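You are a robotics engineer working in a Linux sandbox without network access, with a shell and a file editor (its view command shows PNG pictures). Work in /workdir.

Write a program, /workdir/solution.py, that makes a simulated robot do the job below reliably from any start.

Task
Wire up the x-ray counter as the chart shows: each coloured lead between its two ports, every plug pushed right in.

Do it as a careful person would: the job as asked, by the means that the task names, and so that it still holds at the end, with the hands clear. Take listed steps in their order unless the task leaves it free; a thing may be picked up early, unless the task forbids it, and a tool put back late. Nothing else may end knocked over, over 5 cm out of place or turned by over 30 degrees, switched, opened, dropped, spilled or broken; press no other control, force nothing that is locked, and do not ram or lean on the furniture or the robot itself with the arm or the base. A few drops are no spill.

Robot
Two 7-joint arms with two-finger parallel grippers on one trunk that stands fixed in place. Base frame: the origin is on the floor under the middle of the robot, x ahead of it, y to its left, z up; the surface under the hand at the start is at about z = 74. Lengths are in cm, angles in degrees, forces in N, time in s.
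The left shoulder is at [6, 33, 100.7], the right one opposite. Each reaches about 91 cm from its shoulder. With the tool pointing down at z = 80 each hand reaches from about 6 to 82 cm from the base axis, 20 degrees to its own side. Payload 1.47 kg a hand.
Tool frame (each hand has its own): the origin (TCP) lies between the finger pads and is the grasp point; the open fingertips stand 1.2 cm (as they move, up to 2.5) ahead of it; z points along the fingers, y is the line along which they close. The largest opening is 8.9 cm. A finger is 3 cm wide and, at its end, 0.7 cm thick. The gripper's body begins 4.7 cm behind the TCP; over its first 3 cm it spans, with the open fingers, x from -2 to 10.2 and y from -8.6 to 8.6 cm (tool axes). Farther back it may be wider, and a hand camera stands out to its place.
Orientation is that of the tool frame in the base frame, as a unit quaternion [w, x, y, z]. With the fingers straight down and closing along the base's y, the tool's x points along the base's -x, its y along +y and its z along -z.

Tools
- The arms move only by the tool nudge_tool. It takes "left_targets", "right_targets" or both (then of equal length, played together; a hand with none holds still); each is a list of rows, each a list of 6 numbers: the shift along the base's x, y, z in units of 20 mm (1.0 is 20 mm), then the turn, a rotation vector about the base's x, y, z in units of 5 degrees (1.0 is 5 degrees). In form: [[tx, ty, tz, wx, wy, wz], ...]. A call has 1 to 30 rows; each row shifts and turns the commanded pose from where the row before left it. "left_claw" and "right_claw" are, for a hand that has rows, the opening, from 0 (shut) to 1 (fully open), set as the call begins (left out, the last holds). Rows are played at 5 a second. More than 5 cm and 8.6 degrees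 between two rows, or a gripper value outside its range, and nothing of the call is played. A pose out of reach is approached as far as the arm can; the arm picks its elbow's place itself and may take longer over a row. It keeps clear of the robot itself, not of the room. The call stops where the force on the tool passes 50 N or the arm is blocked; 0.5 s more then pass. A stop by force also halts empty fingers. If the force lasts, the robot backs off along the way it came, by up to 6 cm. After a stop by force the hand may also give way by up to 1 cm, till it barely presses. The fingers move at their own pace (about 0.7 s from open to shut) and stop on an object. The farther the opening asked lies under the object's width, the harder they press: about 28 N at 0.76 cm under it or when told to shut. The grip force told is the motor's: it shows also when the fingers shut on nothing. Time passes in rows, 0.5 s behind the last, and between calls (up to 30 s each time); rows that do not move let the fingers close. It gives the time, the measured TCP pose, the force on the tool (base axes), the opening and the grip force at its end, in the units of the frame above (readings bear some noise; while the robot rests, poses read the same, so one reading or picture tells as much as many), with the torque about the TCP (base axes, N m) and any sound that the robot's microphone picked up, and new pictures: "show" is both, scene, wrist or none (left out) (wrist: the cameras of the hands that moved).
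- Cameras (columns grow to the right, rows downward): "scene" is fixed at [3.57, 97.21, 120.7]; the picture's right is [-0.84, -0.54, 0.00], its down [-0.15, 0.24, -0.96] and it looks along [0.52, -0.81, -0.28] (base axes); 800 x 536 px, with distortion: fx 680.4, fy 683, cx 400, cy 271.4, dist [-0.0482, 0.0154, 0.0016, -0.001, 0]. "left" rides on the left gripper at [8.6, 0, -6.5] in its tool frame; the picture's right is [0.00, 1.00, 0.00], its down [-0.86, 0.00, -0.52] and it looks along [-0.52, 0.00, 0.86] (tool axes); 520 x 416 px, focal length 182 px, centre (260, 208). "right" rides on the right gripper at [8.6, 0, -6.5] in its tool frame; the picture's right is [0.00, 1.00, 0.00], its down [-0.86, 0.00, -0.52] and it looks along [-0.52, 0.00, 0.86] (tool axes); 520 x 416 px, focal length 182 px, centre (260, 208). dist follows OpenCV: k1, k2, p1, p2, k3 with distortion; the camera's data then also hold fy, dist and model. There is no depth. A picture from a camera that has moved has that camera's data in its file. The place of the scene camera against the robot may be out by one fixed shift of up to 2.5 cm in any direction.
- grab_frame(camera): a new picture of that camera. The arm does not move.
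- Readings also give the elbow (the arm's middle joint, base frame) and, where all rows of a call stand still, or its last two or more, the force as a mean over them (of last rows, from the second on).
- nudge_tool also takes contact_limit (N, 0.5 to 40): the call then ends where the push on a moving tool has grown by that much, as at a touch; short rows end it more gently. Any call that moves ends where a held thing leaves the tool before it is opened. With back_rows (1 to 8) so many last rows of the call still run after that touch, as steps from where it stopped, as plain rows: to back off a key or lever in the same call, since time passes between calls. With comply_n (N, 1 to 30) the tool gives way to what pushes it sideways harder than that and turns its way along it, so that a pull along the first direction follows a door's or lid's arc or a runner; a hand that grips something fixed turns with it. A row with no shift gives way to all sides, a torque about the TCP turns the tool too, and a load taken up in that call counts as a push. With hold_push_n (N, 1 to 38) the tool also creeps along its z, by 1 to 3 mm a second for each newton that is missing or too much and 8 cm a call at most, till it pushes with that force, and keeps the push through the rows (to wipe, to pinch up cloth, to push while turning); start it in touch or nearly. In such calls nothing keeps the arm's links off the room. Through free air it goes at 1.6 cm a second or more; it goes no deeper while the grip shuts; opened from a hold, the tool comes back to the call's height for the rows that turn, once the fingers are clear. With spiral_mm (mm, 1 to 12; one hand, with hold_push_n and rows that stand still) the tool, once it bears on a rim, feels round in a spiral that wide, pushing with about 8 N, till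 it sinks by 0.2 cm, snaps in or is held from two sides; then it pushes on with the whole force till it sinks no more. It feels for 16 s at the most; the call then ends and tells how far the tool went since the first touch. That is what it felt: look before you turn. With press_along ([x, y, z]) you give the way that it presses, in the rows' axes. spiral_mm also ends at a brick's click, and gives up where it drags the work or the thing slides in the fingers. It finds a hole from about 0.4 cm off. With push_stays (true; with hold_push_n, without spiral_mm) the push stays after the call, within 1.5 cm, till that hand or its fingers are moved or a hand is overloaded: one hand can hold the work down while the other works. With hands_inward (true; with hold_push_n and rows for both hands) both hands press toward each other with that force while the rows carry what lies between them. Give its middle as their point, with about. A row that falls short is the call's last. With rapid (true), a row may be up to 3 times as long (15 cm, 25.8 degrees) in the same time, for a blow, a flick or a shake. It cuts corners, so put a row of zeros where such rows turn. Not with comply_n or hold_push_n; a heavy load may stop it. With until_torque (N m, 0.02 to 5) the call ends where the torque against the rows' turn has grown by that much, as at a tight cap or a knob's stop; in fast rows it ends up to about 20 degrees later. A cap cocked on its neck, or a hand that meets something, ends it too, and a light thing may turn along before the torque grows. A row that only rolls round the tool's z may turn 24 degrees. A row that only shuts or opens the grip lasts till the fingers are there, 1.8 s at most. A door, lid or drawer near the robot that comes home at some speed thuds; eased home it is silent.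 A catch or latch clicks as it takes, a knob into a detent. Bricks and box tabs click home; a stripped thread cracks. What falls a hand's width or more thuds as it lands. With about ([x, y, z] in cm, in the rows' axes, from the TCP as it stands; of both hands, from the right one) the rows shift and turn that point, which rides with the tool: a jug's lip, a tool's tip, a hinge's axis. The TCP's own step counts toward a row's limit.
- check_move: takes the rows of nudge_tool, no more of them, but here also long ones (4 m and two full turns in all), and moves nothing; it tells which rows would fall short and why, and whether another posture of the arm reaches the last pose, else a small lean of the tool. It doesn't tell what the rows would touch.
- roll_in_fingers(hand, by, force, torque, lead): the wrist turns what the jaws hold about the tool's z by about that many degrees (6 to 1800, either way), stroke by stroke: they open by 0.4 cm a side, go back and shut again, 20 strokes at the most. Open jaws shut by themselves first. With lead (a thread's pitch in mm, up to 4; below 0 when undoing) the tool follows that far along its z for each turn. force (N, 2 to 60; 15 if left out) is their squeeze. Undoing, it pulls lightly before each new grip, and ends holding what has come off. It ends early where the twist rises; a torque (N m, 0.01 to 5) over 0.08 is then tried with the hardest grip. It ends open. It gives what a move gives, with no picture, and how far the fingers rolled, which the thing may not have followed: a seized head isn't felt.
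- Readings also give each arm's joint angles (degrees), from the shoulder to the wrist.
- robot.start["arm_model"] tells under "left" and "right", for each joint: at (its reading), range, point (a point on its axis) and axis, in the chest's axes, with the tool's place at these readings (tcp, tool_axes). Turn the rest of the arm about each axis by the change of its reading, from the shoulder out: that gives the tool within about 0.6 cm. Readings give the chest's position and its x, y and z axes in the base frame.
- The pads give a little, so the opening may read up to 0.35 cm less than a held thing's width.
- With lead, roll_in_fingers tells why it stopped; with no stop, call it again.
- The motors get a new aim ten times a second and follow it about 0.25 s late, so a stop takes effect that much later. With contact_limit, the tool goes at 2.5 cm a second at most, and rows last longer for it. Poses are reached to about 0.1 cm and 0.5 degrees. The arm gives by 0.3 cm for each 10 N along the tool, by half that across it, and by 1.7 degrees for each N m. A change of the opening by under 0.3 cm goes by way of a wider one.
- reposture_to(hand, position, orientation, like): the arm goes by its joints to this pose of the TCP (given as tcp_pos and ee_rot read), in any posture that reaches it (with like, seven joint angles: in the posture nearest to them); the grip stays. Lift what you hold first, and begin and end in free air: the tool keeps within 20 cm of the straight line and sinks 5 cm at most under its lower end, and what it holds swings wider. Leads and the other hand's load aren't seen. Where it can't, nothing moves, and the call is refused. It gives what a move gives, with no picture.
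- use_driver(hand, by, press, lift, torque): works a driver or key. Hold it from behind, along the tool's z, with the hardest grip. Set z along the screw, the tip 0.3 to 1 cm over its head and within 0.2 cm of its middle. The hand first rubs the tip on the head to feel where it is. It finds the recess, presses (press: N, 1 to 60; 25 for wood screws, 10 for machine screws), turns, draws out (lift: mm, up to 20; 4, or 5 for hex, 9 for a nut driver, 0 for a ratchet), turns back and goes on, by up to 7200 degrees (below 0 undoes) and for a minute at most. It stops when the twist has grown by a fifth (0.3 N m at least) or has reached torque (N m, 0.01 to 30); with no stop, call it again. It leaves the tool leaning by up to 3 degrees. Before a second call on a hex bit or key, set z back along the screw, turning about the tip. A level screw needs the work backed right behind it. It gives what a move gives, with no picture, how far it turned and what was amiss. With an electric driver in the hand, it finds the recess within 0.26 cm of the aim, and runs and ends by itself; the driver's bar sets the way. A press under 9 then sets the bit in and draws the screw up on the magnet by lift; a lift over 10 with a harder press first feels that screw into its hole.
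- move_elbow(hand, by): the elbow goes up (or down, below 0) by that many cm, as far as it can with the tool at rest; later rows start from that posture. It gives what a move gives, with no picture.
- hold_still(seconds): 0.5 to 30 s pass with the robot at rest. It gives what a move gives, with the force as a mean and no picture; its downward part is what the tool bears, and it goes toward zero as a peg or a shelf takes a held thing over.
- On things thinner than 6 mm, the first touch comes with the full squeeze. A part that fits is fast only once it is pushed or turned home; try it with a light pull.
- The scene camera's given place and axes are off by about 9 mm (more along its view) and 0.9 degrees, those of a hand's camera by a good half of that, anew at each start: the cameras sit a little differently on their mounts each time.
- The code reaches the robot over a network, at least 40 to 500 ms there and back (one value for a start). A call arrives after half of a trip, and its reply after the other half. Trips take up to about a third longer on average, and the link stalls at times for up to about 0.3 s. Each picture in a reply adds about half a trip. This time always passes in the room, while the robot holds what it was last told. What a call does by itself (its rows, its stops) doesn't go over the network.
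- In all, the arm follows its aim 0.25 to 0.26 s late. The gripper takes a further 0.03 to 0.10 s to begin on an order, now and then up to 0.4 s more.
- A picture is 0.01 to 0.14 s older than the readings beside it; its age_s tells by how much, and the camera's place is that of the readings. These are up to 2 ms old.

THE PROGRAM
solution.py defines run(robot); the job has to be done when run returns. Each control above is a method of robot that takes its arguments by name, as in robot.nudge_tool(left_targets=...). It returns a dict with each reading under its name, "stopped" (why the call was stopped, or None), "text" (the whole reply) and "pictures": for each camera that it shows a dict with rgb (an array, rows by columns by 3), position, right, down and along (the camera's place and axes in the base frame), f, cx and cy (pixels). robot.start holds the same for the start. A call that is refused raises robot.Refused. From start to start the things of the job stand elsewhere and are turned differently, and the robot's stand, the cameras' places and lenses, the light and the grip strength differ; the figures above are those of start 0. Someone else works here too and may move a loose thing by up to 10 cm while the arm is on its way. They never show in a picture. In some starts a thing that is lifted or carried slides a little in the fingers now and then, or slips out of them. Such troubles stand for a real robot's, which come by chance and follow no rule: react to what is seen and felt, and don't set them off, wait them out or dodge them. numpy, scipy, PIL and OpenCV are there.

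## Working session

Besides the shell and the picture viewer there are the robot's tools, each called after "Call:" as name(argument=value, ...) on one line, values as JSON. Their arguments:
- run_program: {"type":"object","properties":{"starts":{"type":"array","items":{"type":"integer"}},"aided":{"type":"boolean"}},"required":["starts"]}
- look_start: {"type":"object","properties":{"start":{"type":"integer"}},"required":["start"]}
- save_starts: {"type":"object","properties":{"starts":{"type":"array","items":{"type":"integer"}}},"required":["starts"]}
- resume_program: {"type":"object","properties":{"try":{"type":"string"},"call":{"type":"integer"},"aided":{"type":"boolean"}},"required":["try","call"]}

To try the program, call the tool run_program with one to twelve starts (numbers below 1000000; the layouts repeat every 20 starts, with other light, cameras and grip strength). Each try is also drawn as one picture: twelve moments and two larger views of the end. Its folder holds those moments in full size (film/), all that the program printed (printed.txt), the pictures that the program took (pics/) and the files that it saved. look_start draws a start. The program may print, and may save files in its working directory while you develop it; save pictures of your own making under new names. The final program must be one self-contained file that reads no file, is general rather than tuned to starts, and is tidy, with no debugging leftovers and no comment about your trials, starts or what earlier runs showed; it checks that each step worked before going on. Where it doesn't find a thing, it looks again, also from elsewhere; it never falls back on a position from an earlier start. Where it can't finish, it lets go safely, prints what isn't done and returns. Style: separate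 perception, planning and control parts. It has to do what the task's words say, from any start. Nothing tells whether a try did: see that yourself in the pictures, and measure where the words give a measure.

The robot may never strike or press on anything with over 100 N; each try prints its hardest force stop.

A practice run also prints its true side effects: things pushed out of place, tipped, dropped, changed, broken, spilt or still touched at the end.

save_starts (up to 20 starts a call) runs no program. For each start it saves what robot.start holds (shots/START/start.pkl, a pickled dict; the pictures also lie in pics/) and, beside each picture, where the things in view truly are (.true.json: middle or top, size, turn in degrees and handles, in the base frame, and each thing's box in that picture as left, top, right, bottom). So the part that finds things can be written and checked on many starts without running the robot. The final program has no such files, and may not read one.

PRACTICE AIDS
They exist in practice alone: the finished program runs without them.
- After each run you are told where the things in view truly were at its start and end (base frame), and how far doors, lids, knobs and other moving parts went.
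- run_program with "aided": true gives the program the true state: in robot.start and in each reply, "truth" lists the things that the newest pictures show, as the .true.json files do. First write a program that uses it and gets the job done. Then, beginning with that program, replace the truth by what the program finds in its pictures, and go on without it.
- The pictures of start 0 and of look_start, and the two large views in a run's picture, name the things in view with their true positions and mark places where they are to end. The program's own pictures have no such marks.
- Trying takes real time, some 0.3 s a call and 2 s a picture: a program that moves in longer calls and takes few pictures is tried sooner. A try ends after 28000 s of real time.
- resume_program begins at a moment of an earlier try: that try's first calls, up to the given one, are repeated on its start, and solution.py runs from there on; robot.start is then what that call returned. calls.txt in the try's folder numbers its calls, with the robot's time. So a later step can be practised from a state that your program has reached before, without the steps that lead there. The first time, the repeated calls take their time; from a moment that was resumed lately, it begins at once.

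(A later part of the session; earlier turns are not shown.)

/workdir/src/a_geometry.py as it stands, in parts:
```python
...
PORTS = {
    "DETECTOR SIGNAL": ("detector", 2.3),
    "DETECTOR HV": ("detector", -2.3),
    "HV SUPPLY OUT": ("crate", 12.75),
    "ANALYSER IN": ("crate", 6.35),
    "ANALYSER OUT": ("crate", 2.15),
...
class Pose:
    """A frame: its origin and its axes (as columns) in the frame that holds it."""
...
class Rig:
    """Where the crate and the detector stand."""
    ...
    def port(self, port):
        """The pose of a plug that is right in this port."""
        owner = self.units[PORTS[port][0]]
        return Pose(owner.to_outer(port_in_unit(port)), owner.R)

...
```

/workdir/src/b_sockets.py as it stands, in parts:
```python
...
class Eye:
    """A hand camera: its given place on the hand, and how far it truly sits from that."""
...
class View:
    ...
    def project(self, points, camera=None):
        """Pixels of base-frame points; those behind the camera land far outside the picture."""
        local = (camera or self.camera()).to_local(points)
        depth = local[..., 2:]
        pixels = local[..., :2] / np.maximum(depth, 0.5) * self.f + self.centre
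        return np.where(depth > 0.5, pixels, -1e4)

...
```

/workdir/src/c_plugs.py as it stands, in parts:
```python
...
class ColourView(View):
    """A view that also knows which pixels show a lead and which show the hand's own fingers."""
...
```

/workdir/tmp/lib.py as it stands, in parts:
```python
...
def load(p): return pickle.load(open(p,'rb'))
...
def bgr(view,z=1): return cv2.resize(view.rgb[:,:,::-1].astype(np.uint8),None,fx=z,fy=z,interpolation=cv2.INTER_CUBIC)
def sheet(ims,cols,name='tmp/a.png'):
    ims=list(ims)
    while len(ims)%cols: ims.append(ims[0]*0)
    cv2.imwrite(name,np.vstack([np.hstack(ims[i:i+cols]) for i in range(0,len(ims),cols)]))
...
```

```bash
cd /workdir; ls runs/008_start3 | head -80; sed -n 150,330p runs/008_start3/log.txt | cut -c1-220
```

```text
calls.txt
film
film.png
log.txt
pics
printed.txt
solution.py
v002.pkl
v003.pkl
v004.pkl
v005.pkl
v006.pkl
v008.pkl
v009.pkl
v010.pkl
v011.pkl
v012.pkl
v013.pkl
v014.pkl
v019.pkl
v025.pkl
v026.pkl
v027.pkl
v032.pkl
v034.pkl
v039.pkl
v041.pkl
v042.pkl
v043.pkl
v044.pkl
v048.pkl
v050.pkl
v057.pkl
v059.pkl
v060.pkl
v062.pkl
v063.pkl
v067.pkl
v069.pkl
v075.pkl
v077.pkl
v078.pkl
v079.pkl
v080.pkl
v084.pkl
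v086.pkl
v092.pkl
v094.pkl
v095.pkl
v096.pkl
v097.pkl
v101.pkl
v103.pkl
v106.pkl
v107.pkl
v108.pkl
v113.pkl
v115.pkl
v118.pkl
v119.pkl
v120.pkl
v124.pkl
v126.pkl
v129.pkl
v130.pkl
v131.pkl
v136.pkl
v138.pkl
v141.pkl
v143.pkl
v145.pkl
v146.pkl
v147.pkl
v152.pkl
v154.pkl
v159.pkl
v163.pkl
v164.pkl
v165.pkl
v170.pkl
# fit_plug blue flat=True (-6.07,-16.42,0.70) y-88 p0.0 [0.92 0.92]
# plan_grasp open 2.0 sb 2.60 h 2.29 tilt 16.0 bite 0.54 roll 3 cost -2.37
   81 t 220.0 r n 4 p[ -6.31 -13.92   4.37] a[-87.5  15.9   3. ] F[0.3 0.4 0. ] w1.98 g0 ey-30   
   82 t 222.1 r n 7 p[ -6.41 -13.7    2.94] a[-88.1  15.9   3.1] F[-0.  -0.5  0.8] w1.98 g0 ey-30 {'contact_limit': 4.0}  ['stopped in row 7 (right hand): the force on the tool changed by as much as was asked; the comman
   83 t 223.4 r n 2 p[ -6.38 -13.69   2.94] a[-88.1  15.9   3.2] F[-0.4 -0.2 -0.1] w1.40 g28 ey-30   
   84 t 225.3 r n 6 p[ -6.37 -13.8    4.92] a[-87.5  16.2   2.8] F[-0.2 -0.1 -0.2] w1.40 g28 ey-31  PIC 084 
        truth-believed [-0.   -0.05  0.06] tilt 90 believed pitch 0.2
   85 t 227.5 r n 5 p[ -6.3  -13.7   10.59] a[-87.5  16.1   2.8] F[-0.5  0.2 -0.1] w1.40 g28 ey-31   
   86 t 232.9 r n23 p[-5.99 -6.62  7.16] a[ 0.  16.1  0.1] F[-0.1  0.   0.1] w1.40 g28 ey-31  PIC 086 
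        truth-believed [0.03 0.03 0.02] tilt 89 believed pitch 0.2
# refind_port AMPLIFIER OUT [ 49.56 -13.35  79.76]
   87 t 234.6 r n 4 p[-4.36 -6.25  7.26] a[ 0.1 15.7 -0.2] F[ 0.2 -0.4  0.2] w1.40 g28 ey-30   
   88 t 235.9 r n 3 p[-4.3  -6.36  7.26] a[-0.3 16.1  0. ] F[-0.1 -0.2 -0.2] w1.40 g28 ey-30   
   89 t 239.2 r n13 p[-2.77 -6.36  7.07] a[ 0.1 14.7 -0.4] F[-14.6  -1.5   5. ] w1.40 g28 ey-30 {'hold_push_n': 20}  ['heard: snap']
   90 t 240.9 r n 5 p[-2.79 -6.37  7.06] a[-0.1 15.3  0.1] F[-5.8  1.6 -0.3] w1.40 g28 ey-30   
   91 t 242.6 r n 5 p[-2.8  -6.37  7.21] a[-0.3 15.7  0.2] F[-0.1  1.2 -2.6] w1.40 g28 ey-30   
   92 t 243.5 r n 1 p[-2.8  -6.37  7.21] a[-0.3 15.7  0.2] F[-0.1  0.2 -2.6] w1.40 g28 ey-30  PIC 092 
        truth-believed [0.01 0.06 0.08] tilt 90 believed pitch -0.2
   93 t 245.0 r n 2 p[-2.79 -6.39  7.33] a[-0.3 15.7  0.2] F[ 0.   0.2 -0.4] w2.49 g0 ey-30   
   94 t 247.1 r n 7 p[-3.69 -6.38 10.24] a[-0.3 15.7  0.2] F[-0.1 -0.3  0. ] w2.49 g0 ey-31  PIC 094 
   95 t 249.4 r n 7 p[-6.53 -0.05 21.  ] a[-0.1 -9.8  0.1] F[-0.4  0.1  0.3] w2.49 g0 ey-30  PIC 095 
# find_loose_plugs red (-10.20,11.47,0.70) y-92 p0.0 0.85
# find_loose_plugs yellow (-9.22,-12.94,0.70) y-57 p0.0 0.90
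===== yellow -1 COUNTER IN
   96 t 253.9 r n11 p[ -7.8  -20.06  11.38] a[-57.2   0.1  -0.2] F[-0.1 -0.2 -0.1] w2.49 g0 ey-33  PIC 096 
# find_loose_plugs yellow (-9.18,-12.95,0.70) y-57 p0.0 0.93
# plan_grasp open 2.5 sb 2.60 h 2.20 tilt 16.0 bite 0.63 roll 0 cost -2.89
   97 t 257.9 r n 9 p[-10.63 -10.72   5.85] a[-56.6  15.9  -0. ] F[ 0.2  0.1 -0.1] w2.49 g0 ey-31  PIC 097 
# fit_plug yellow flat=False (-9.19,-12.96,0.70) y-57 p0.8 [0.93 0.93]
# fit_plug yellow flat=True (-9.20,-12.94,0.70) y-57 p0.0 [0.93 0.93]
# plan_grasp open 2.5 sb 2.60 h 2.20 tilt 16.0 bite 0.63 roll 0 cost -2.89
   98 t 260.3 r n 4 p[-10.59 -10.77   4.13] a[-57.1  15.9  -0.1] F[-0.4  0.   0. ] w2.49 g0 ey-30   
   99 t 262.4 r n 7 p[-10.71 -10.77   3.03] a[-56.8  15.9   0.3] F[-0.1  0.   0.4] w2.49 g0 ey-30 {'contact_limit': 4.0}  
  100 t 263.8 r n 2 p[-10.72 -10.77   3.03] a[-56.8  15.9   0.3] F[ 0.1 -0.1 -0.1] w1.33 g28 ey-30   
  101 t 265.5 r n 5 p[-10.75 -10.9    4.83] a[-56.8  15.9  -0.2] F[-0.   0.   0.1] w1.33 g28 ey-31  PIC 101 
        truth-believed [ 0.06 -0.04  0.04] tilt 90 believed pitch -0.0
  102 t 267.6 r n 5 p[-10.76 -10.86  10.43] a[-56.8  15.9  -0.2] F[-0.1 -0.4  0.1] w1.33 g28 ey-31   
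  103 t 271.8 r n17 p[ -5.73 -10.53   7.56] a[-0.2 16.1  0.1] F[-0.2  0.2 -0.3] w1.33 g28 ey-31  PIC 103 
        truth-believed [0.01 0.02 0.01] tilt 90 believed pitch 0.2
!! refind_port HITCH COUNTER IN is not where it was
  104 t 273.3 r n 2 p[ -5.73 -10.53   7.57] a[-0.2 16.1  0.1] F[-0.3 -0.  -0.2] w2.47 g0 ey-31   
  105 t 274.9 r n 4 p[ -5.61 -10.56  10.41] a[-0.2 16.1  0.1] F[-0.1  0.2  0.4] w2.47 g0 ey-32   
  106 t 277.1 r n 7 p[-6.75 -0.09 21.11] a[  0.3 -10.    0. ] F[-0.4  0.2  0.6] w2.47 g0 ey-30  PIC 106 
# find_loose_plugs red (-10.23,11.46,0.70) y-93 p0.0 0.85
# find_loose_plugs yellow (-8.87,-19.99,0.70) y-69 p0.0 0.91
===== yellow -1 COUNTER IN
  107 t 281.8 r n13 p[ -8.52 -27.16  10.91] a[-69.6  -0.3   0.2] F[ 0.  -0.4  0.1] w2.47 g0 ey-33  PIC 107 
# find_loose_plugs yellow (-8.84,-20.02,0.70) y-69 p0.0 0.94
# plan_grasp open 2.5 sb 2.60 h 2.20 tilt 16.0 bite 0.63 roll 0 cost -2.89
  108 t 285.7 r n 9 p[-10.04 -17.64   6.17] a[-69.  16.   0.] F[ 0.3  0.2 -0.1] w2.47 g0 ey-31  PIC 108 
# fit_plug yellow flat=False (-8.83,-20.04,0.74) y-69 p2.4 [0.94 0.93]
# fit_plug yellow flat=True (-8.83,-20.02,0.70) y-69 p0.0 [0.94 0.94]
# plan_grasp open 2.5 sb 2.60 h 2.20 tilt 16.0 bite 0.63 roll 0 cost -2.89
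  109 t 288.2 r n 4 p[ -9.67 -17.49   4.24] a[-69.  16.   0.] F[-0.1  0.1 -0.3] w2.47 g0 ey-31   
  110 t 289.5 r n 3 p[ -9.79 -17.58   4.15] a[-69.1  16.   -0.1] F[0. 0. 0.] w2.47 g0 ey-31   
  111 t 291.6 r n 7 p[ -9.75 -17.76   2.94] a[-69.1  16.    0. ] F[-0.  -0.1 -0. ] w2.47 g0 ey-31 {'contact_limit': 4.0}  
  112 t 292.9 r n 2 p[ -9.76 -17.76   2.94] a[-69.   16.   -0.2] F[ 0.  -0.1  0.2] w1.35 g28 ey-31   
  113 t 294.7 r n 5 p[ -9.79 -17.45   4.85] a[-69.   16.   -0.2] F[-0.1 -0.  -0.3] w1.35 g27 ey-31  PIC 113 
        truth-believed [-0.    0.02  0.03] tilt 90 believed pitch -0.0
  114 t 296.8 r n 5 p[ -9.76 -17.53  10.44] a[-69.   16.   -0.2] F[-0.2 -0.3 -0.3] w1.35 g28 ey-31   
  115 t 301.4 r n19 p[ -5.43 -10.64   7.14] a[-0.2 16.3  0.4] F[ 0.1  0.1 -0.5] w1.35 g28 ey-31  PIC 115 
        truth-believed [0.01 0.02 0.04] tilt 90 believed pitch 0.3
!! refind_port HITCH COUNTER IN is not where it was
  116 t 302.9 r n 2 p[ -5.43 -10.64   7.15] a[-0.2 16.3  0.4] F[-0.3  0.  -0.1] w2.49 g0 ey-31   
  117 t 304.6 r n 4 p[ -5.46 -10.59  10.51] a[-0.2 16.3  0.4] F[-0.1  0.1  0. ] w2.49 g0 ey-32   
  118 t 306.7 r n 7 p[-6.77 -0.38 21.16] a[  0.2 -10.1   0.1] F[-0.5  0.   0.7] w2.49 g0 ey-30  PIC 118 
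# find_loose_plugs red (-10.24,11.48,0.70) y-93 p0.0 0.85
# find_loose_plugs yellow (-3.13,-12.60,0.70) y-20 p0.0 0.88
===== red -1 HV SUPPLY OUT
  119 t 312.1 r n16 p[-13.05   5.22  11.25] a[-93.4  -0.1   0.1] F[-0.   0.  -0.1] w2.49 g0 ey-29  PIC 119 
# find_loose_plugs red (-10.20,11.36,0.70) y-92 p0.0 0.93
# plan_grasp open 2.5 sb 2.60 h 2.20 tilt 16.0 bite 0.63 roll 0 cost -2.89
  120 t 316.0 r n 9 p[-10.25  13.74   5.93] a[-92.2  16.3  -0.2] F[ 0.  -0.1 -0.2] w2.49 g0 ey-20  PIC 120 
# fit_plug red flat=False (-10.22,11.37,0.73) y-92 p0.2 [0.92 0.93]
# fit_plug red flat=True (-10.22,11.36,0.70) y-92 p0.0 [0.92 0.93]
# plan_grasp open 2.5 sb 2.60 h 2.20 tilt 16.0 bite 0.63 roll 0 cost -2.89
  121 t 318.5 r n 4 p[-10.1   13.94   4.23] a[-92.2  15.5  -0.1] F[-0.  -0.2 -0.6] w2.49 g0 ey-19   
  122 t 320.6 r n 7 p[-10.09  14.01   2.89] a[-92.2  16.3  -0.2] F[-0.2  0.1  0.1] w2.49 g0 ey-19 {'contact_limit': 4.0}  
  123 t 321.9 r n 2 p[-10.07  14.02   2.9 ] a[-92.3  16.2  -0.2] F[-0.4 -0.2 -0. ] w1.37 g28 ey-19   
  124 t 323.8 r n 6 p[-10.09  14.01   4.87] a[-91.8  15.9   0.2] F[-0.1  0.   0.1] w1.37 g28 ey-19  PIC 124 
        truth-believed [-0.02  0.03  0.08] tilt 90 believed pitch -0.3
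  125 t 326.0 r n 5 p[-9.89 13.98 10.49] a[-91.8  15.9   0.2] F[-0.3  0.3  0.1] w1.37 g28 ey-21   
  126 t 331.4 r n23 p[-7.95 12.84  7.01] a[-0.2 16.3  0.1] F[ 0.1  0.3 -0.5] w1.37 g28 ey-25  PIC 126 
        truth-believed [0.01 0.05 0.03] tilt 90 believed pitch 0.1
!! refind_port HITCH HV SUPPLY OUT is not where it was
  127 t 332.9 r n 2 p[-7.95 12.84  7.02] a[-0.2 16.3  0.1] F[-0.1  0.1 -0.1] w2.48 g0 ey-25   
  128 t 334.6 r n 4 p[-7.87 12.81 10.59] a[-0.2 16.3  0.1] F[0.1 0.4 0. ] w2.48 g0 ey-26   
  129 t 337.0 r n 8 p[-6.76  0.13 21.23] a[  0.1 -10.1   0. ] F[-0.4 -0.6  0.3] w2.48 g0 ey-30  PIC 129 
# find_loose_plugs red (-5.03,10.80,0.70) y-27 p0.0 0.87
# find_loose_plugs green (-16.42,40.62,0.70) y94 p0.0 0.81
# find_loose_plugs yellow (-3.13,-12.58,0.70) y-19 p0.0 0.88
===== red -1 HV SUPPLY OUT
  130 t 341.0 r n 7 p[-6.83  5.41 12.26] a[-27.   -0.1   0.3] F[ 0.1  0.1 -0.3] w2.48 g0 ey-29  PIC 130 
# find_loose_plugs red (-4.98,10.75,0.70) y-27 p0.0 0.92
# plan_grasp open 2.5 sb 2.60 h 2.20 tilt 16.0 bite 0.63 roll 0 cost -2.88
  131 t 344.9 r n 9 p[-7.47 11.81  5.98] a[-27.1  16.   -0.2] F[ 0.2 -0.  -0.4] w2.48 g0 ey-24  PIC 131 
# fit_plug red flat=False (-4.99,10.75,0.69) y-27 p-0.0 [0.92 0.93]
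# fit_plug red flat=True (-5.00,10.75,0.70) y-27 p0.0 [0.92 0.93]
# plan_grasp open 2.5 sb 2.60 h 2.20 tilt 16.0 bite 0.63 roll 0 cost -2.87
  132 t 347.4 r n 4 p[-7.47 11.94  4.09] a[-27.1  16.   -0.2] F[ 0.2  0.  -0. ] w2.48 g0 ey-23   
  133 t 348.6 r n 3 p[-7.24 11.95  4.18] a[-27.1  16.   -0.2] F[ 0.3  0.1 -0.3] w2.48 g0 ey-23   
  134 t 350.8 r n 7 p[-7.23 11.87  2.96] a[-27.1  16.3   0.3] F[-0.1 -0.4 -0.3] w2.48 g0 ey-23 {'contact_limit': 4.0}  
  135 t 352.1 r n 2 p[-7.22 11.86  2.97] a[-27.2  16.3   0.3] F[0.  0.1 0.1] w1.39 g28 ey-23   
  136 t 353.8 r n 5 p[-7.49 11.85  4.95] a[-27.1  16.   -0.2] F[-0.2 -0.2 -0. ] w1.39 g27 ey-24  PIC 136 
        truth-believed [ 0.07 -0.06  0.07] tilt 90 believed pitch -0.3
  137 t 356.0 r n 5 p[-7.5  11.96 10.29] a[-27.1  16.   -0.2] F[-0.2 -0.   0. ] w1.39 g28 ey-25   
  138 t 358.9 r n11 p[-7.44 12.85  7.41] a[-0.1 16.2  0.1] F[ 0.   0.4 -0. ] w1.39 g28 ey-26  PIC 138 
        truth-believed [-0.01  0.04  0.  ] tilt 90 believed pitch -0.1
!! refind_port HITCH HV SUPPLY OUT is not where it was
  139 t 360.4 r n 2 p[-7.44 12.84  7.42] a[-0.1 16.2  0.1] F[-0.1 -0.1 -0.2] w2.48 g0 ey-26   
  140 t 362.2 r n 4 p[-7.42 12.83 10.53] a[ 0.  16.2  0.1] F[-0.1 -0.5 -0.2] w2.48 g0 ey-26   
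  141 t 364.6 r n 8 p[-6.78  0.03 21.03] a[ 0.2 -9.9  0.1] F[-0.4 -0.4  0.1] w2.48 g0 ey-30  PIC 141 
# find_loose_plugs red (-5.07,9.52,0.70) y-35 p0.0 0.87
# find_loose_plugs yellow (-3.13,-12.58,0.70) y-20 p0.0 0.88
===== red 1 DETECTOR HV
  142 t 368.6 r n 9 p[-14.79 -25.91  23.23] a[-30.2  -0.2  -0.2] F[-0.6 -0.7  0.1] w2.48 g0 ey-28   
  143 t 371.8 l n12 p[-12.52  62.1   10.59] a[89.1  0.2  0. ] F[0.5 0.2 0.1] w2.56 g0 ey33  PIC 143 
  144 t 373.1 l n 2 p[-12.52  62.09  10.59] a[89.   0.2  0. ] F[ 0.  -0.1  0.1] w2.56 g0 ey34   
  145 t 377.2 l n16 p[-6.59 17.98 21.19] a[ -0.1 -10.1  -0. ] F[ 0.2 -0.4  0.3] w2.56 g0 ey31  PIC 145 
# find_loose_plugs red (-10.34,50.15,-0.10) y83 p0.0 0.89; (-5.07,9.53,0.70) y-36 p0.0 0.89
# find_loose_plugs green (-16.37,40.58,0.70) y94 p0.0 0.90
# find_loose_plugs blue (1.92,-11.11,0.70) y-1 p0.0 0.77
# find_loose_plugs yellow (-2.97,-12.76,0.70) y-19 p0.0 0.73
===== red 1 DETECTOR HV
  146 t 384.0 l n15 p[-12.    57.01  10.6 ] a[82.9  0.1  0.1] F[ 0.   0.4 -0.1] w2.56 g0 ey32  PIC 146 
# find_loose_plugs red (-10.35,50.00,-0.10) y82 p0.0 0.94
# plan_grasp open 2.0 sb 2.60 h 2.20 tilt 16.0 bite 0.63 roll 0 cost -2.69
  147 t 387.9 l n 9 p[-10.94  47.57   4.96] a[82.3 16.  -0.1] F[-0.1 -0.  -0.2] w2.04 g0 ey30  PIC 147 
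# fit_plug red flat=False (-10.36,49.99,-0.09) y82 p-2.7 [0.94 0.93]
# fit_plug red flat=True (-10.36,50.02,-0.10) y83 p0.0 [0.94 0.91]
# plan_grasp open 2.0 sb 2.60 h 2.20 tilt 16.0 bite 0.63 roll 0 cost -2.69
  148 t 390.6 l n 4 p[-10.57  47.46   3.34] a[82.3 16.  -0.1] F[ 0.  -0.1  0. ] w2.04 g0 ey32   
  149 t 391.9 l n 3 p[-10.61  47.47   3.43] a[82.8 16.  -0.1] F[0.2 0.1 0.1] w2.04 g0 ey32   
  150 t 394.1 l n 7 p[-10.67  47.38   2.17] a[82.8 16.  -0.1] F[ 0.2  0.  -0.3] w2.04 g0 ey34 {'contact_limit': 4.0}  
  151 t 395.4 l n 2 p[-10.69  47.37   2.16] a[82.8 16.  -0.1] F[ 0.   0.1 -0. ] w1.40 g28 ey34   
  152 t 397.1 l n 5 p[-10.67  47.53   4.07] a[82.8 16.  -0.1] F[-0.1 -0.1  0.1] w1.40 g28 ey30  PIC 152 
        truth-believed [ 0.01 -0.06 -0.  ] tilt 85 believed pitch -0.0
  153 t 399.5 l n 6 p[-10.71  47.19  10.55] a[82.8 16.1  0.4] F[-0.2  0.1  0.2] w1.40 g28 ey26   
  154 t 404.7 l n22 p[-7.87 27.79  7.37] a[ 0.  15.9  0.1] F[-0.   0.1 -0.3] w1.36 g28 ey30  PIC 154 
        truth-believed [ 0.05 -0.08  0.  ] tilt 85 believed pitch -0.1
# refind_port DETECTOR HV [49.54 20.68 79.79]
  155 t 406.3 l n 4 p[-6.28 27.76  7.2 ] a[-0.  16.2 -0.3] F[ 0.4 -0.  -0.4] w1.36 g28 ey30   
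  156 t 410.8 l n19 p[-5.49 27.77  6.64] a[-0.3 14.6  0. ] F[-17.7   0.3   2.3] w1.36 g28 ey31 {'hold_push_n': 20}  
  157 t 413.6 l n10 p[-2.49 27.7   7.05] a[-0.2 15.2 -0.1] F[-14.7   0.3   4.2] w1.41 g28 ey32 {'hold_push_n': 26}  
  158 t 415.3 l n 5 p[-2.49 27.71  7.08] a[-0.2 15.5 -0.3] F[-2.3 -1.1 -0.4] w1.41 g28 ey32   
  159 t 416.2 l n 1 p[-2.49 27.72  7.08] a[-0.2 15.5 -0.3] F[-2.4 -1.6 -0.5] w1.41 g28 ey32  PIC 159 
        truth-believed [-0.21  0.03  0.21] tilt 91 believed pitch -0.5
  160 t 417.7 l n 2 p[-2.47 27.8   7.18] a[-0.2 16.2 -0.3] F[-0.4 -0.4  0. ] w2.48 g0 ey32   
  161 t 418.8 l n 2 p[-2.47 27.79  7.18] a[-0.2 16.2 -0.3] F[ 0.2 -0.1 -0.2] w2.48 g0 ey32   
  162 t 420.5 l n 4 p[-2.61 27.61 10.4 ] a[-0.2 16.2 -0.3] F[ 0.   0.1 -0. ] w2.48 g0 ey30   
  163 t 422.7 l n 7 p[-6.36 17.97 21.31] a[  0.  -10.4   0. ] F[-0.6 -0.1  0.2] w2.48 g0 ey31  PIC 163 
# find_loose_plugs red (-2.92,9.63,0.70) y-15 p0.0 0.87; (1.95,29.43,0.70) y1 p0.0 0.76
# find_loose_plugs green (-16.37,40.56,0.70) y94 p0.0 0.90
# find_loose_plugs yellow (-2.95,-12.76,0.70) y-19 p0.0 0.72
===== green 1 DETECTOR SIGNAL
  164 t 429.2 l n17 p[-19.63  47.26  11.54] a[94.   0.3  0.4] F[-0.2  0.1 -0. ] w2.48 g0 ey22  PIC 164 
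# find_loose_plugs green (-16.37,40.54,0.70) y94 p0.0 0.94
# plan_grasp open 2.5 sb 2.60 h 2.20 tilt 16.0 bite 0.63 roll 0 cost -2.89
  165 t 433.1 l n 9 p[-15.9   37.94   5.88] a[93.6 16.  -0.3] F[ 0.  -0.2 -0.1] w2.48 g0 ey23  PIC 165 
# fit_plug green flat=False (-16.37,40.54,0.73) y94 p0.9 [0.94 0.92]
# fit_plug green flat=True (-16.37,40.54,0.70) y94 p0.0 [0.94 0.92]
# plan_grasp open 2.5 sb 2.60 h 2.20 tilt 16.0 bite 0.63 roll 0 cost -2.89
  166 t 435.6 l n 4 p[-16.23  38.12   4.07] a[93.6 16.  -0.3] F[ 0.2  0.2 -0.3] w2.48 g0 ey23   
  167 t 437.0 l n 3 p[-16.19  37.94   4.29] a[93.3 15.9  0.3] F[0.2 0.  0.3] w2.48 g0 ey23   
  168 t 439.0 l n 7 p[-16.21  37.9    2.86] a[93.3 16.   0.3] F[-0.1 -0.1  1.7] w2.48 g0 ey23 {'contact_limit': 4.0}  ['stopped in row 6 (left hand): the force on the tool changed by as much as was asked; the commanded p
  169 t 440.3 l n 2 p[-16.21  37.89   2.87] a[93.3 15.9  0.3] F[ 0.1 -0.1  0.2] w1.36 g28 ey23   
  170 t 442.2 l n 6 p[-16.34  37.9    5.  ] a[93.3 16.   0.3] F[ 0.  -0.3 -0.2] w1.36 g28 ey23  PIC 170 
        truth-believed [-0.04  0.05 -0.02] tilt 91 believed pitch 0.2
  171 t 444.4 l n 5 p[-16.22  37.9   10.53] a[93.3 16.   0.3] F[-0.6  0.6  0. ] w1.36 g28 ey22   
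  172 t 450.0 l n24 p[-5.5  32.3   7.12] a[ 0.6 15.9 -0.1] F[ 0.4 -0.2 -0.2] w1.40 g28 ey31  PIC 172 
        truth-believed [-0.01  0.02  0.06] tilt 91 believed pitch 0.0
!! refind_port HITCH DETECTOR SIGNAL is not where it was
  173 t 451.5 l n 2 p[-5.5  32.3   7.12] a[ 0.1 15.9 -0.1] F[-0.   0.2  0.1] w2.47 g0 ey31   
  174 t 453.2 l n 4 p[-5.59 32.21 10.56] a[ 0.1 15.9 -0.1] F[-0.2 -0.   0. ] w2.47 g0 ey30   
  175 t 455.7 l n 8 p[-6.54 18.22 21.02] a[ 0.2 -9.8  0. ] F[-0.2 -0.4  0.4] w2.47 g0 ey30  PIC 175 
# find_loose_plugs red (-2.90,9.67,0.70) y-15 p0.0 0.87; (2.06,29.44,0.70) y1 p0.0 0.75
# find_loose_plugs green (-2.06,33.23,0.70) y14 p0.0 0.87
# find_loose_plugs yellow (-2.91,-12.84,0.70) y-19 p0.0 0.68
===== green 1 DETECTOR SIGNAL
  176 t 461.1 l n12 p[-3.   37.37 12.6 ] a[13.7 -0.   0. ] F[ 0.4 -0.1 -0.2] w2.47 g0 ey32  PIC 176 
# find_loose_plugs green (-2.09,33.19,0.70) y14 p0.0 0.92
```

```bash
cd /workdir; cat >> tmp/lib.py <<'EOF'
def loadv(p):
    d=load(p)
    for c in d['pictures']: d['pictures'][c]['rgb']=cv2.imdecode(d['pictures'][c]['rgb'],1)
    if 'dbg' not in d: return d,None,None,None
    g=d['dbg']; eye=Eye(d,g['hand']); eye.mount=Pose(*g['mount']); eye.error=g['error']; eye.neutral=g['neutral']
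    rig=Rig({k:Pose(*v) for k,v in g['rig'].items()})
    return d,ColourView(eye,d),rig,g
EOF
cat > tmp/v1.py <<'EOF'
exec(open('/workdir/tmp/lib.py').read())
ims=[]
for n in (86,103,115,126,154,172):
    d,v,rig,g=loadv(f'runs/008_start3/v{n:03d}.pkl')
    im=bgr(v,3)
    for p in PORTS:
        px=(v.project(rig.port(p).p)+.5)*3
        cv2.circle(im,tuple(np.round(px).astype(int)),2,(0,0,255),-1)
    ims.append(im[150:800,430:1130])
sheet(ims,3)
EOF
python tmp/v1.py
```

```text
(no output)
```

View /workdir/tmp/a.png

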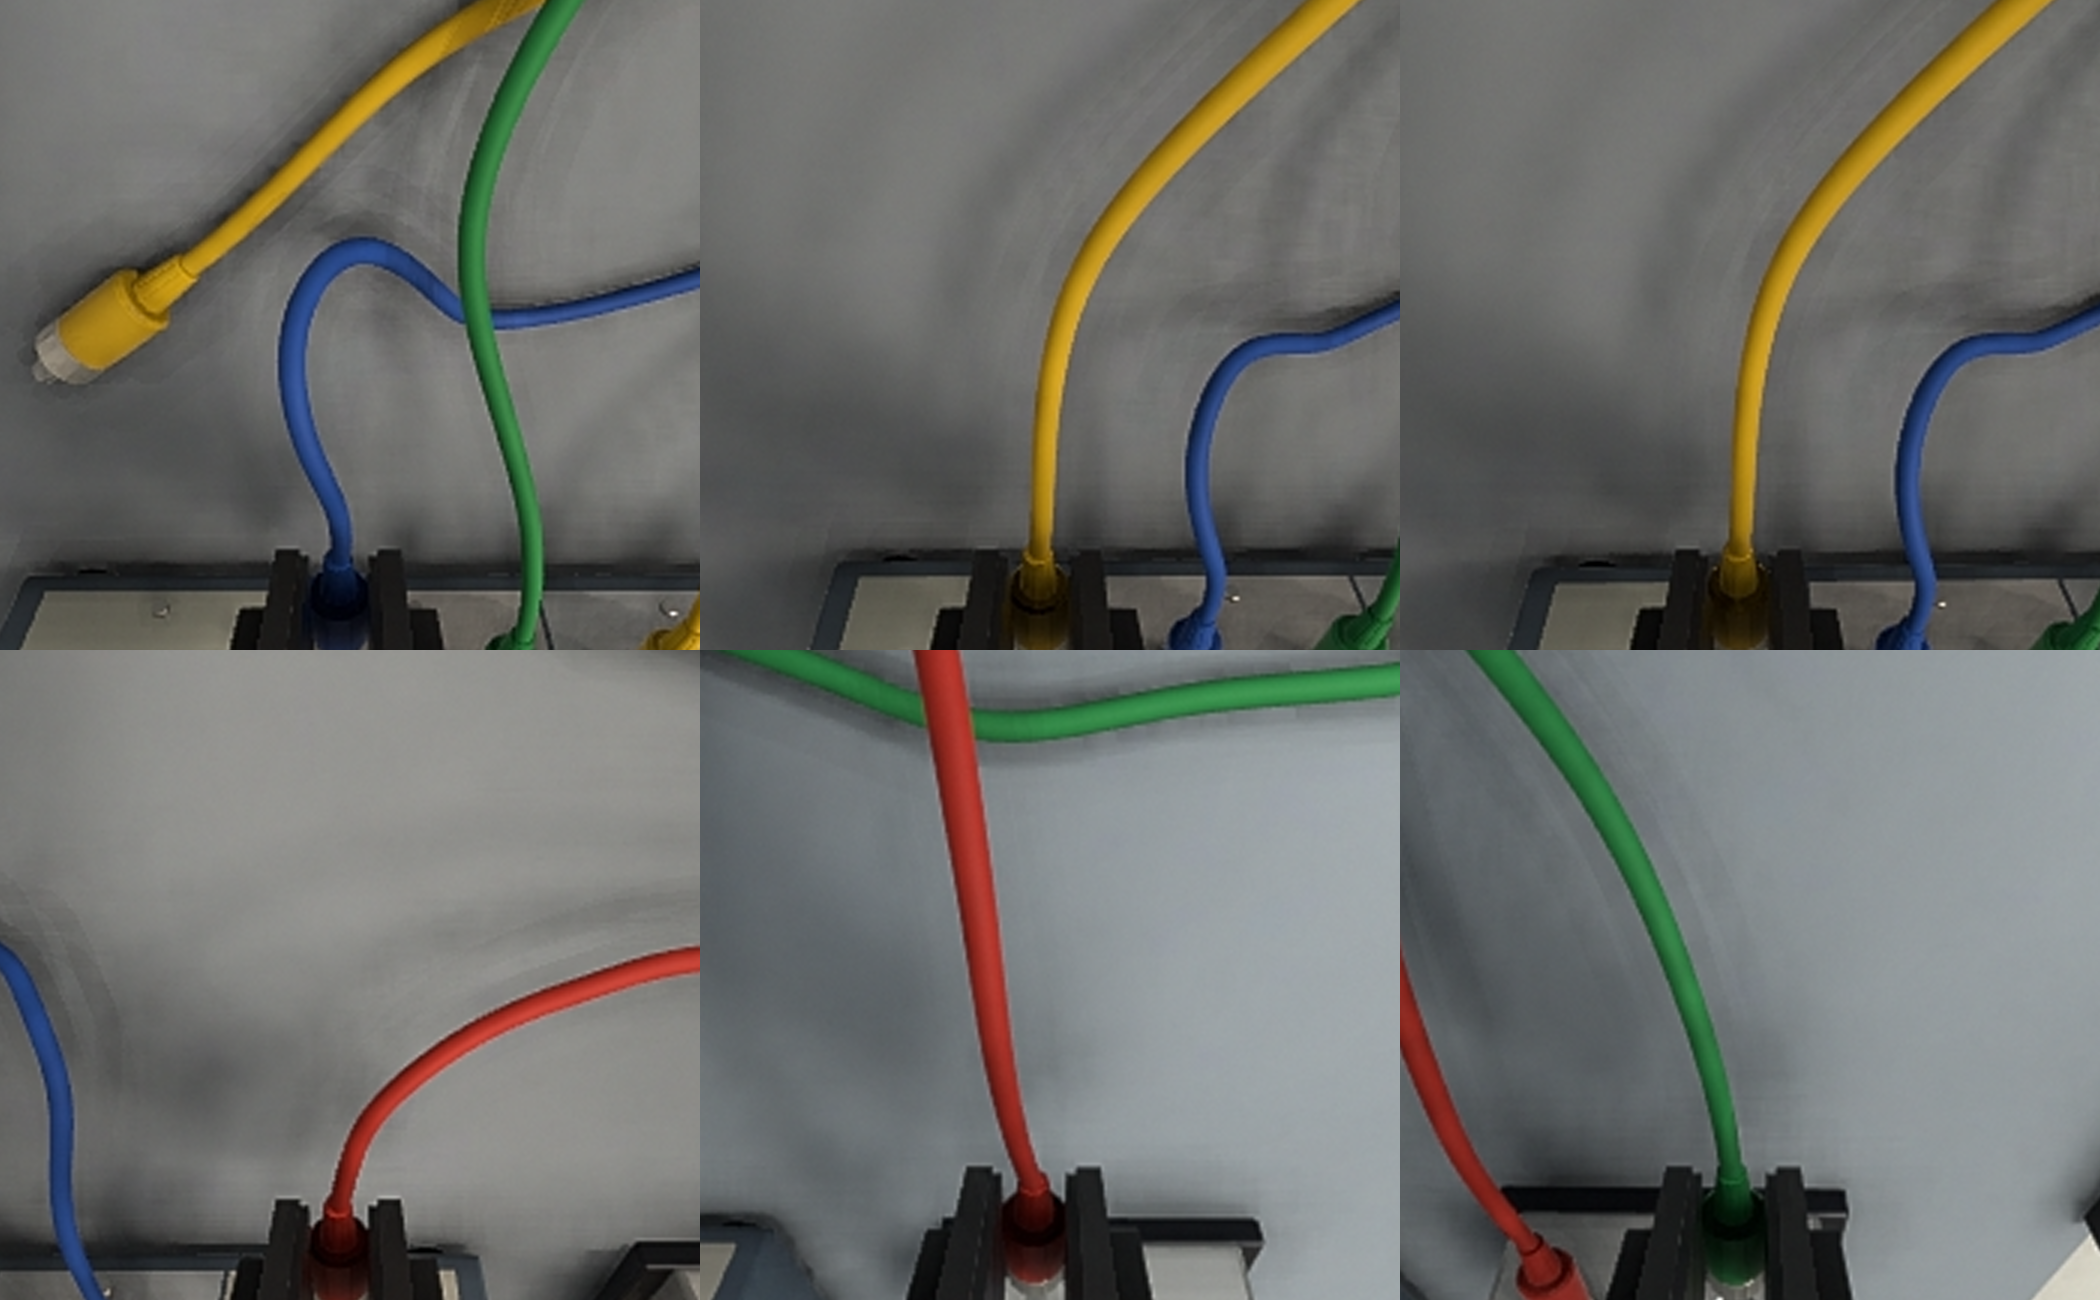

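```bash
cd /workdir; cat > tmp/v1.py <<'EOF'
exec(open('/workdir/tmp/lib.py').read())
ims=[]
for n in (86,103,115,126,154,172):
    d,v,rig,g=loadv(f'runs/008_start3/v{n:03d}.pkl')
    im=bgr(v,4)
    for p in PORTS:
        px=(v.project(rig.port(p).p)+.5)*4
        cv2.circle(im,tuple(np.round(px).astype(int)),2,(0,0,255),-1)
    ims.append(im[850:1400,740:1340])
sheet(ims,3)
EOF
python tmp/v1.py
```

```text
(no output)
```

View /workdir/tmp/a.png

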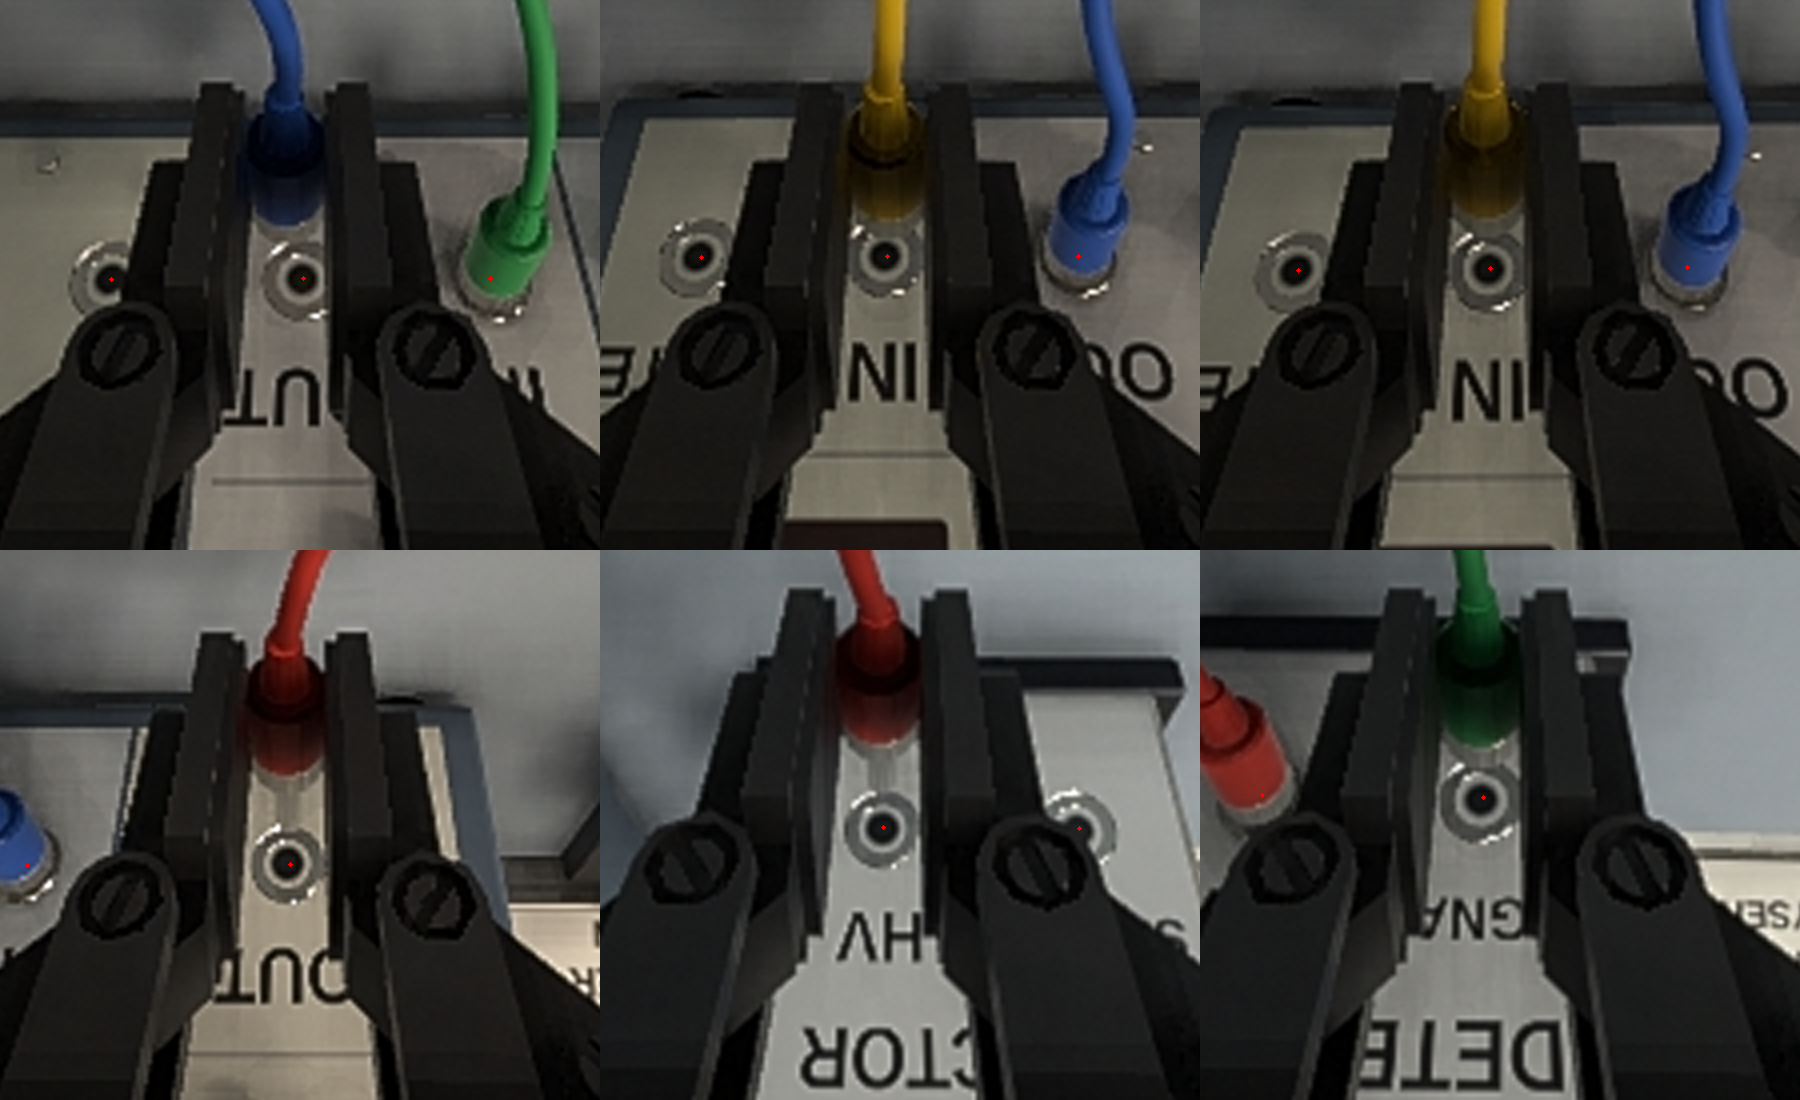

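```bash
cd /workdir; sed -n 330,380p runs/008_start3/log.txt | cut -c1-200; echo; cat runs/008_start9/printed.txt | head -40; grep -n -A16 "=====" runs/008_start9/log.txt | grep -c . ; grep -n "hold_push\|=====\|HITCH\|refind" runs/008_start9/log.txt | cut -c1-200
```

```text
# find_loose_plugs green (-2.09,33.19,0.70) y14 p0.0 0.92
# plan_grasp open 2.5 sb 2.60 h 2.20 tilt 16.0 bite 0.63 roll 0 cost -2.89
  177 t 465.6 l n12 p[-4.64 32.49  5.91] a[14.3 15.9  0.2] F[-0.1 -0.5 -0.4] w2.47 g0 ey31  PIC 177 
# fit_plug green flat=False (-2.13,33.21,0.68) y14 p-1.8 [0.92 0.94]
# fit_plug green flat=True (-2.10,33.22,0.70) y14 p0.0 [0.91 0.94]
# plan_grasp open 2.5 sb 2.60 h 2.20 tilt 16.0 bite 0.63 roll 0 cost -2.89
  178 t 468.0 l n 4 p[-4.71 32.47  4.11] a[14.2 16.1 -0.3] F[-0.5 -0.1 -0.1] w2.47 g0 ey33   
  179 t 469.3 l n 3 p[-4.68 32.66  4.17] a[14.6 15.9  0. ] F[-0.1  0.  -0.3] w2.47 g0 ey33   
  180 t 471.6 l n 7 p[-4.64 32.56  2.83] a[14.1 15.9 -0. ] F[-1.2  0.1  1.5] w2.47 g0 ey34 {'contact_limit': 4.0}  ['stopped in row 7 (left hand): the force on the tool changed by as much as was asked
  181 t 473.1 l n 2 p[-4.64 32.55  2.83] a[14.1 15.9 -0. ] F[-0.   0.2  0.3] w1.37 g28 ey34   
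  182 t 475.0 l n 6 p[-4.63 32.58  4.97] a[14.1 15.9 -0. ] F[-0.  -0.1 -0.1] w1.37 g28 ey33  PIC 182 
        truth-believed [ 0.08 -0.03 -0.03] tilt 90 believed pitch 0.0
  183 t 477.2 l n 5 p[-4.67 32.58 10.4 ] a[14.1 15.9 -0. ] F[-0.1  0.   0.3] w1.37 g28 ey29   
  184 t 479.8 l n 9 p[-5.57 32.43  7.09] a[ 0.5 15.9  0.1] F[ 0.1 -0.4 -0.2] w1.37 g28 ey31  PIC 184 
        truth-believed [-0.02 -0.01 -0.05] tilt 90 believed pitch 0.0
!! refind_port HITCH DETECTOR SIGNAL is not where it was
  185 t 481.2 l n 2 p[-5.56 32.43  7.1 ] a[ 0.5 15.9  0.1] F[ 0.4 -0.2 -0.1] w2.47 g0 ey31   
  186 t 482.9 l n 4 p[-5.6  32.43 10.41] a[ 0.5 15.9  0.1] F[-0.1  0.  -0.2] w2.47 g0 ey30   
  187 t 485.3 l n 8 p[-6.57 17.87 21.66] a[-0.3 -9.8 -0. ] F[-0.4 -0.4  0.3] w2.47 g0 ey30  PIC 187 
# find_loose_plugs red (-2.91,9.64,0.70) y-15 p0.0 0.87; (2.02,29.43,0.70) y1 p0.0 0.75
# find_loose_plugs green (-3.18,34.71,0.70) y19 p0.0 0.88
# find_loose_plugs yellow (-2.99,-12.77,0.70) y-20 p0.0 0.74
  188 t 490.1 l n 9 p[-15.03  44.09  22.64] a[30.  -0.  -0.1] F[-0.2  0.6 -0. ] w2.47 g0 ey27   

yellow ANALYSER OUT ok 113.4
blue ANALYSER IN ok 158.8
green AMPLIFIER IN ok 205.0
blue AMPLIFIER OUT ok 246.4
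yellow COUNTER IN COUNTER IN is not where it was
yellow COUNTER IN the yellow plug did not snap into COUNTER IN
red HV SUPPLY OUT HV SUPPLY OUT is not where it was
red HV SUPPLY OUT HV SUPPLY OUT is not where it was
red DETECTOR HV ok 419.0
green DETECTOR SIGNAL DETECTOR SIGNAL is not where it was
green DETECTOR SIGNAL DETECTOR SIGNAL is not where it was
real 933.2484109401703
197
49:===== yellow 1 ANALYSER OUT
65:# refind_port ANALYSER OUT [54.02  4.45 79.79]
68:   35 t 105.2 l n13 p[-2.54  2.13  7.05] a[ 0.4 14.5  0.6] F[-14.4   3.1   4.2] w1.37 g21 ey27 {'hold_push_n': 20}  ['heard: snap']
80:===== blue 1 ANALYSER IN
96:# refind_port ANALYSER IN [53.92  8.58 79.79]
99:   52 t 149.9 l n13 p[-2.2   6.39  7.03] a[ 0.4 14.4  0.5] F[-13.2   3.2   3.8] w1.41 g21 ey30 {'hold_push_n': 20}  ['heard: snap']
111:===== green -1 AMPLIFIER IN
129:# refind_port AMPLIFIER IN [54.05  0.14 79.82]
132:   71 t 196.1 r n13 p[-2.05 -2.11  7.02] a[ 0.8 14.8 -0.7] F[-13.   -4.5   3.7] w1.42 g21 ey-26 {'hold_push_n': 20}  ['heard: snap']
144:===== blue -1 AMPLIFIER OUT
160:# refind_port AMPLIFIER OUT [54.14 -4.06 79.82]
162:   87 t 238.4 r n13 p[-2.08 -6.31  7.14] a[ 0.9 15.2 -0.5] F[-13.5  -3.2   3.8] w1.40 g21 ey-30 {'hold_push_n': 20}  ['heard: snap']
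173:===== yellow -1 COUNTER IN
189:!! refind_port HITCH COUNTER IN is not where it was
196:===== yellow -1 COUNTER IN
212:# refind_port COUNTER IN [54.27 -8.39 79.82]
215:  115 t 306.3 r n13 p[ -2.12 -10.58   7.43] a[ 0.9 15.1 -0.3] F[-16.4  -4.3   7.7] w1.41 g21 ey-32 {'hold_push_n': 20}  
216:  116 t 309.0 r n10 p[ -2.09 -10.57   7.43] a[ 1.  14.8 -0.5] F[-25.7  -6.9  11.8] w1.41 g21 ey-32 {'hold_push_n': 26}  
227:===== red -1 HV SUPPLY OUT
243:!! refind_port HITCH HV SUPPLY OUT is not where it was
250:===== red -1 HV SUPPLY OUT
267:!! refind_port HITCH HV SUPPLY OUT is not where it was
274:===== red 1 DETECTOR HV
291:# refind_port DETECTOR HV [53.77 30.   79.79]
293:  156 t 410.9 l n19 p[-2.34 27.75  7.11] a[ 0.8 14.7  0.2] F[-12.    0.3   3.3] w1.39 g21 ey32 {'hold_push_n': 20}  ['heard: snap']
305:===== green 1 DETECTOR SIGNAL
321:!! refind_port HITCH DETECTOR SIGNAL is not where it was
329:===== green 1 DETECTOR SIGNAL
345:!! refind_port HITCH DETECTOR SIGNAL is not where it was
```

```bash
cd /workdir; awk '{for(i=1;i<=NF;i++) if($i ~ /^ey/) print $1,$3,$4,$i}' runs/008_start9/log.txt | grep " r \| r$" | sort -t y -k2 -n | head -5; grep -n "leant\|stopped" runs/008_start9/log.txt | cut -c1-220 | head; sed -n 1,30p runs/008_start9/log.txt | cut -c1-200; python -c "import cv2;print(cv2.__version__)"
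```

```text
7 24.1 r ey-36
60 169.6 r ey-35
105 282.0 r ey-33
117 310.7 r ey-33
118 311.7 r ey-33
41:   21 t  65.0 l n 6 p[-9.79 52.27  2.11] a[90.8 16.3 -0.3] F[ 0.1  0.  -0.9] w1.42 g21 ey36 {'contact_limit': 3.0}  ['stopped in row 5 (left hand): the force on the tool changed by as much as was asked; the commanded 
    1 t   3.7 l n10 p[-15.14  44.03  22.87] a[30.1 -0.   0. ] F[ 0.6  0.3 -0.5] w2.44 g0 ey46   
    2 t   7.7 r n 9 p[-10.2   -0.09  20.84] a[-0.1 21.9  0. ] F[ 0.2  0.5 -0. ] w2.50 g0 ey-29  PIC 002 
    3 t  10.3 r n 8 p[-8.04  1.26 13.54] a[ 15.7  39.  -19.9] F[ 0.4  0.1 -0.3] w2.50 g0 ey-25  PIC 003 
# calibrate right [ 0.55 -0.3  -0.53 -0.31  0.07  0.05] miss 0.03 [54.55  2.89 74.17] 0.71
    4 t  13.8 r n12 p[-8.59  0.04 15.25] a[-29.1  34.1  19.7] F[ 0.1  0.1 -0. ] w2.50 g0 ey-26  PIC 004 
# calibrate right [-0.12 -0.15 -1.29 -0.35  0.18  0.01] miss 0.04 [54.04  2.28 74.78] 0.83
    5 t  16.9 r n10 p[-4.52  0.04 20.74] a[0.7 8.  0.2] F[ 0.  -0.  -0.2] w2.50 g0 ey-26  PIC 005 
# calibrate right [-0.1  -0.09 -1.33 -0.27  0.1   0.03] miss 0.05 [54.01  2.28 74.82] 0.72
    6 t  19.1 r n 6 p[-6.53 -8.03 21.18] a[  0.8 -10.1  -0. ] F[-0.2 -0.4 -0.1] w2.50 g0 ey-28  PIC 006 
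# find_loose_plugs red (-9.74,-5.75,0.70) y-90 p0.0 0.87
# find_loose_plugs green (-17.15,-22.24,0.70) y-90 p0.0 0.89
# find_loose_plugs blue (-5.99,22.80,0.70) y90 p0.0 0.87; (-6.06,-16.71,0.70) y-90 p0.0 0.86
# find_loose_plugs yellow (-13.44,25.84,0.70) y90 p0.0 0.89; (-13.44,-13.73,0.70) y-90 p0.0 0.88
    7 t  24.1 r n 7 p[-14.89 -26.06  22.88] a[-29.7   0.1   0. ] F[-0.2 -0.8  0. ] w2.50 g0 ey-36   
    8 t  27.1 l n11 p[-10.39  12.98  21.39] a[-0.4 21.9 -0. ] F[ 0.3 -0.2 -0. ] w2.44 g0 ey36  PIC 008 
    9 t  29.7 l n 8 p[-7.77 11.73 13.24] a[-13.9  39.1  20.1] F[ 0.2  0.1 -0. ] w2.44 g0 ey31  PIC 009 
# calibrate left [ 0.39 -0.22  0.29  0.23 -0.13  0.07] miss 0.03 [54.02  2.23 74.73] 0.58
   10 t  33.2 l n12 p[-7.8  11.76 14.47] a[ 30.6  34.  -20.2] F[ 0.  -0.1  0.2] w2.44 g0 ey32  PIC 010 
# calibrate left [ 0.43 -0.06  0.16  0.5  -0.13 -0.01] miss 0.04 [53.93  2.26 74.86] 0.70
   11 t  36.2 l n10 p[-3.99 12.31 20.57] a[ 0.5  8.1 -0. ] F[-0.2  0.2 -0. ] w2.44 g0 ey32  PIC 011 
# calibrate left [ 0.42 -0.13  0.21  0.42 -0.14  0.03] miss 0.06 [53.97  2.25 74.79] 0.63
   12 t  38.4 l n 6 p[-6.76 20.87 21.38] a[ 0.9 -9.9  0.2] F[-0.4  0.4  0.1] w2.44 g0 ey32  PIC 012 
# find_loose_plugs red (-9.79,-5.77,0.70) y-90 p0.0 0.91; (-9.79,37.85,0.70) y90 p0.0 0.89
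# find_loose_plugs green (-17.22,40.31,0.70) y91 p0.0 0.89
# find_loose_plugs blue (-6.07,-16.72,0.70) y-89 p0.0 0.89; (-6.08,22.74,0.70) y90 p0.0 0.86
# find_loose_plugs yellow (-13.50,-13.76,0.70) y-90 p0.0 0.92; (-13.51,25.81,0.70) y91 p0.0 0.88
   13 t  45.8 l n16 p[-12.08  44.84  11.29] a[90.6 -0.2  0.1] F[-0.1  0.3 -0.2] w2.44 g0 ey35  PIC 013 
# find_loose_plugs red (-9.84,37.74,0.70) y90 p0.0 0.95
# plan_grasp open 2.5 sb 2.60 h 2.20 tilt 16.0 bite 0.63 roll 0 cost -2.89
   14 t  49.5 l n 9 p[-9.98 35.06  5.77] a[90.8 16.3 -0.1] F[-0.   0.2 -0.3] w2.44 g0 ey33  PIC 014 
4.12.0
```

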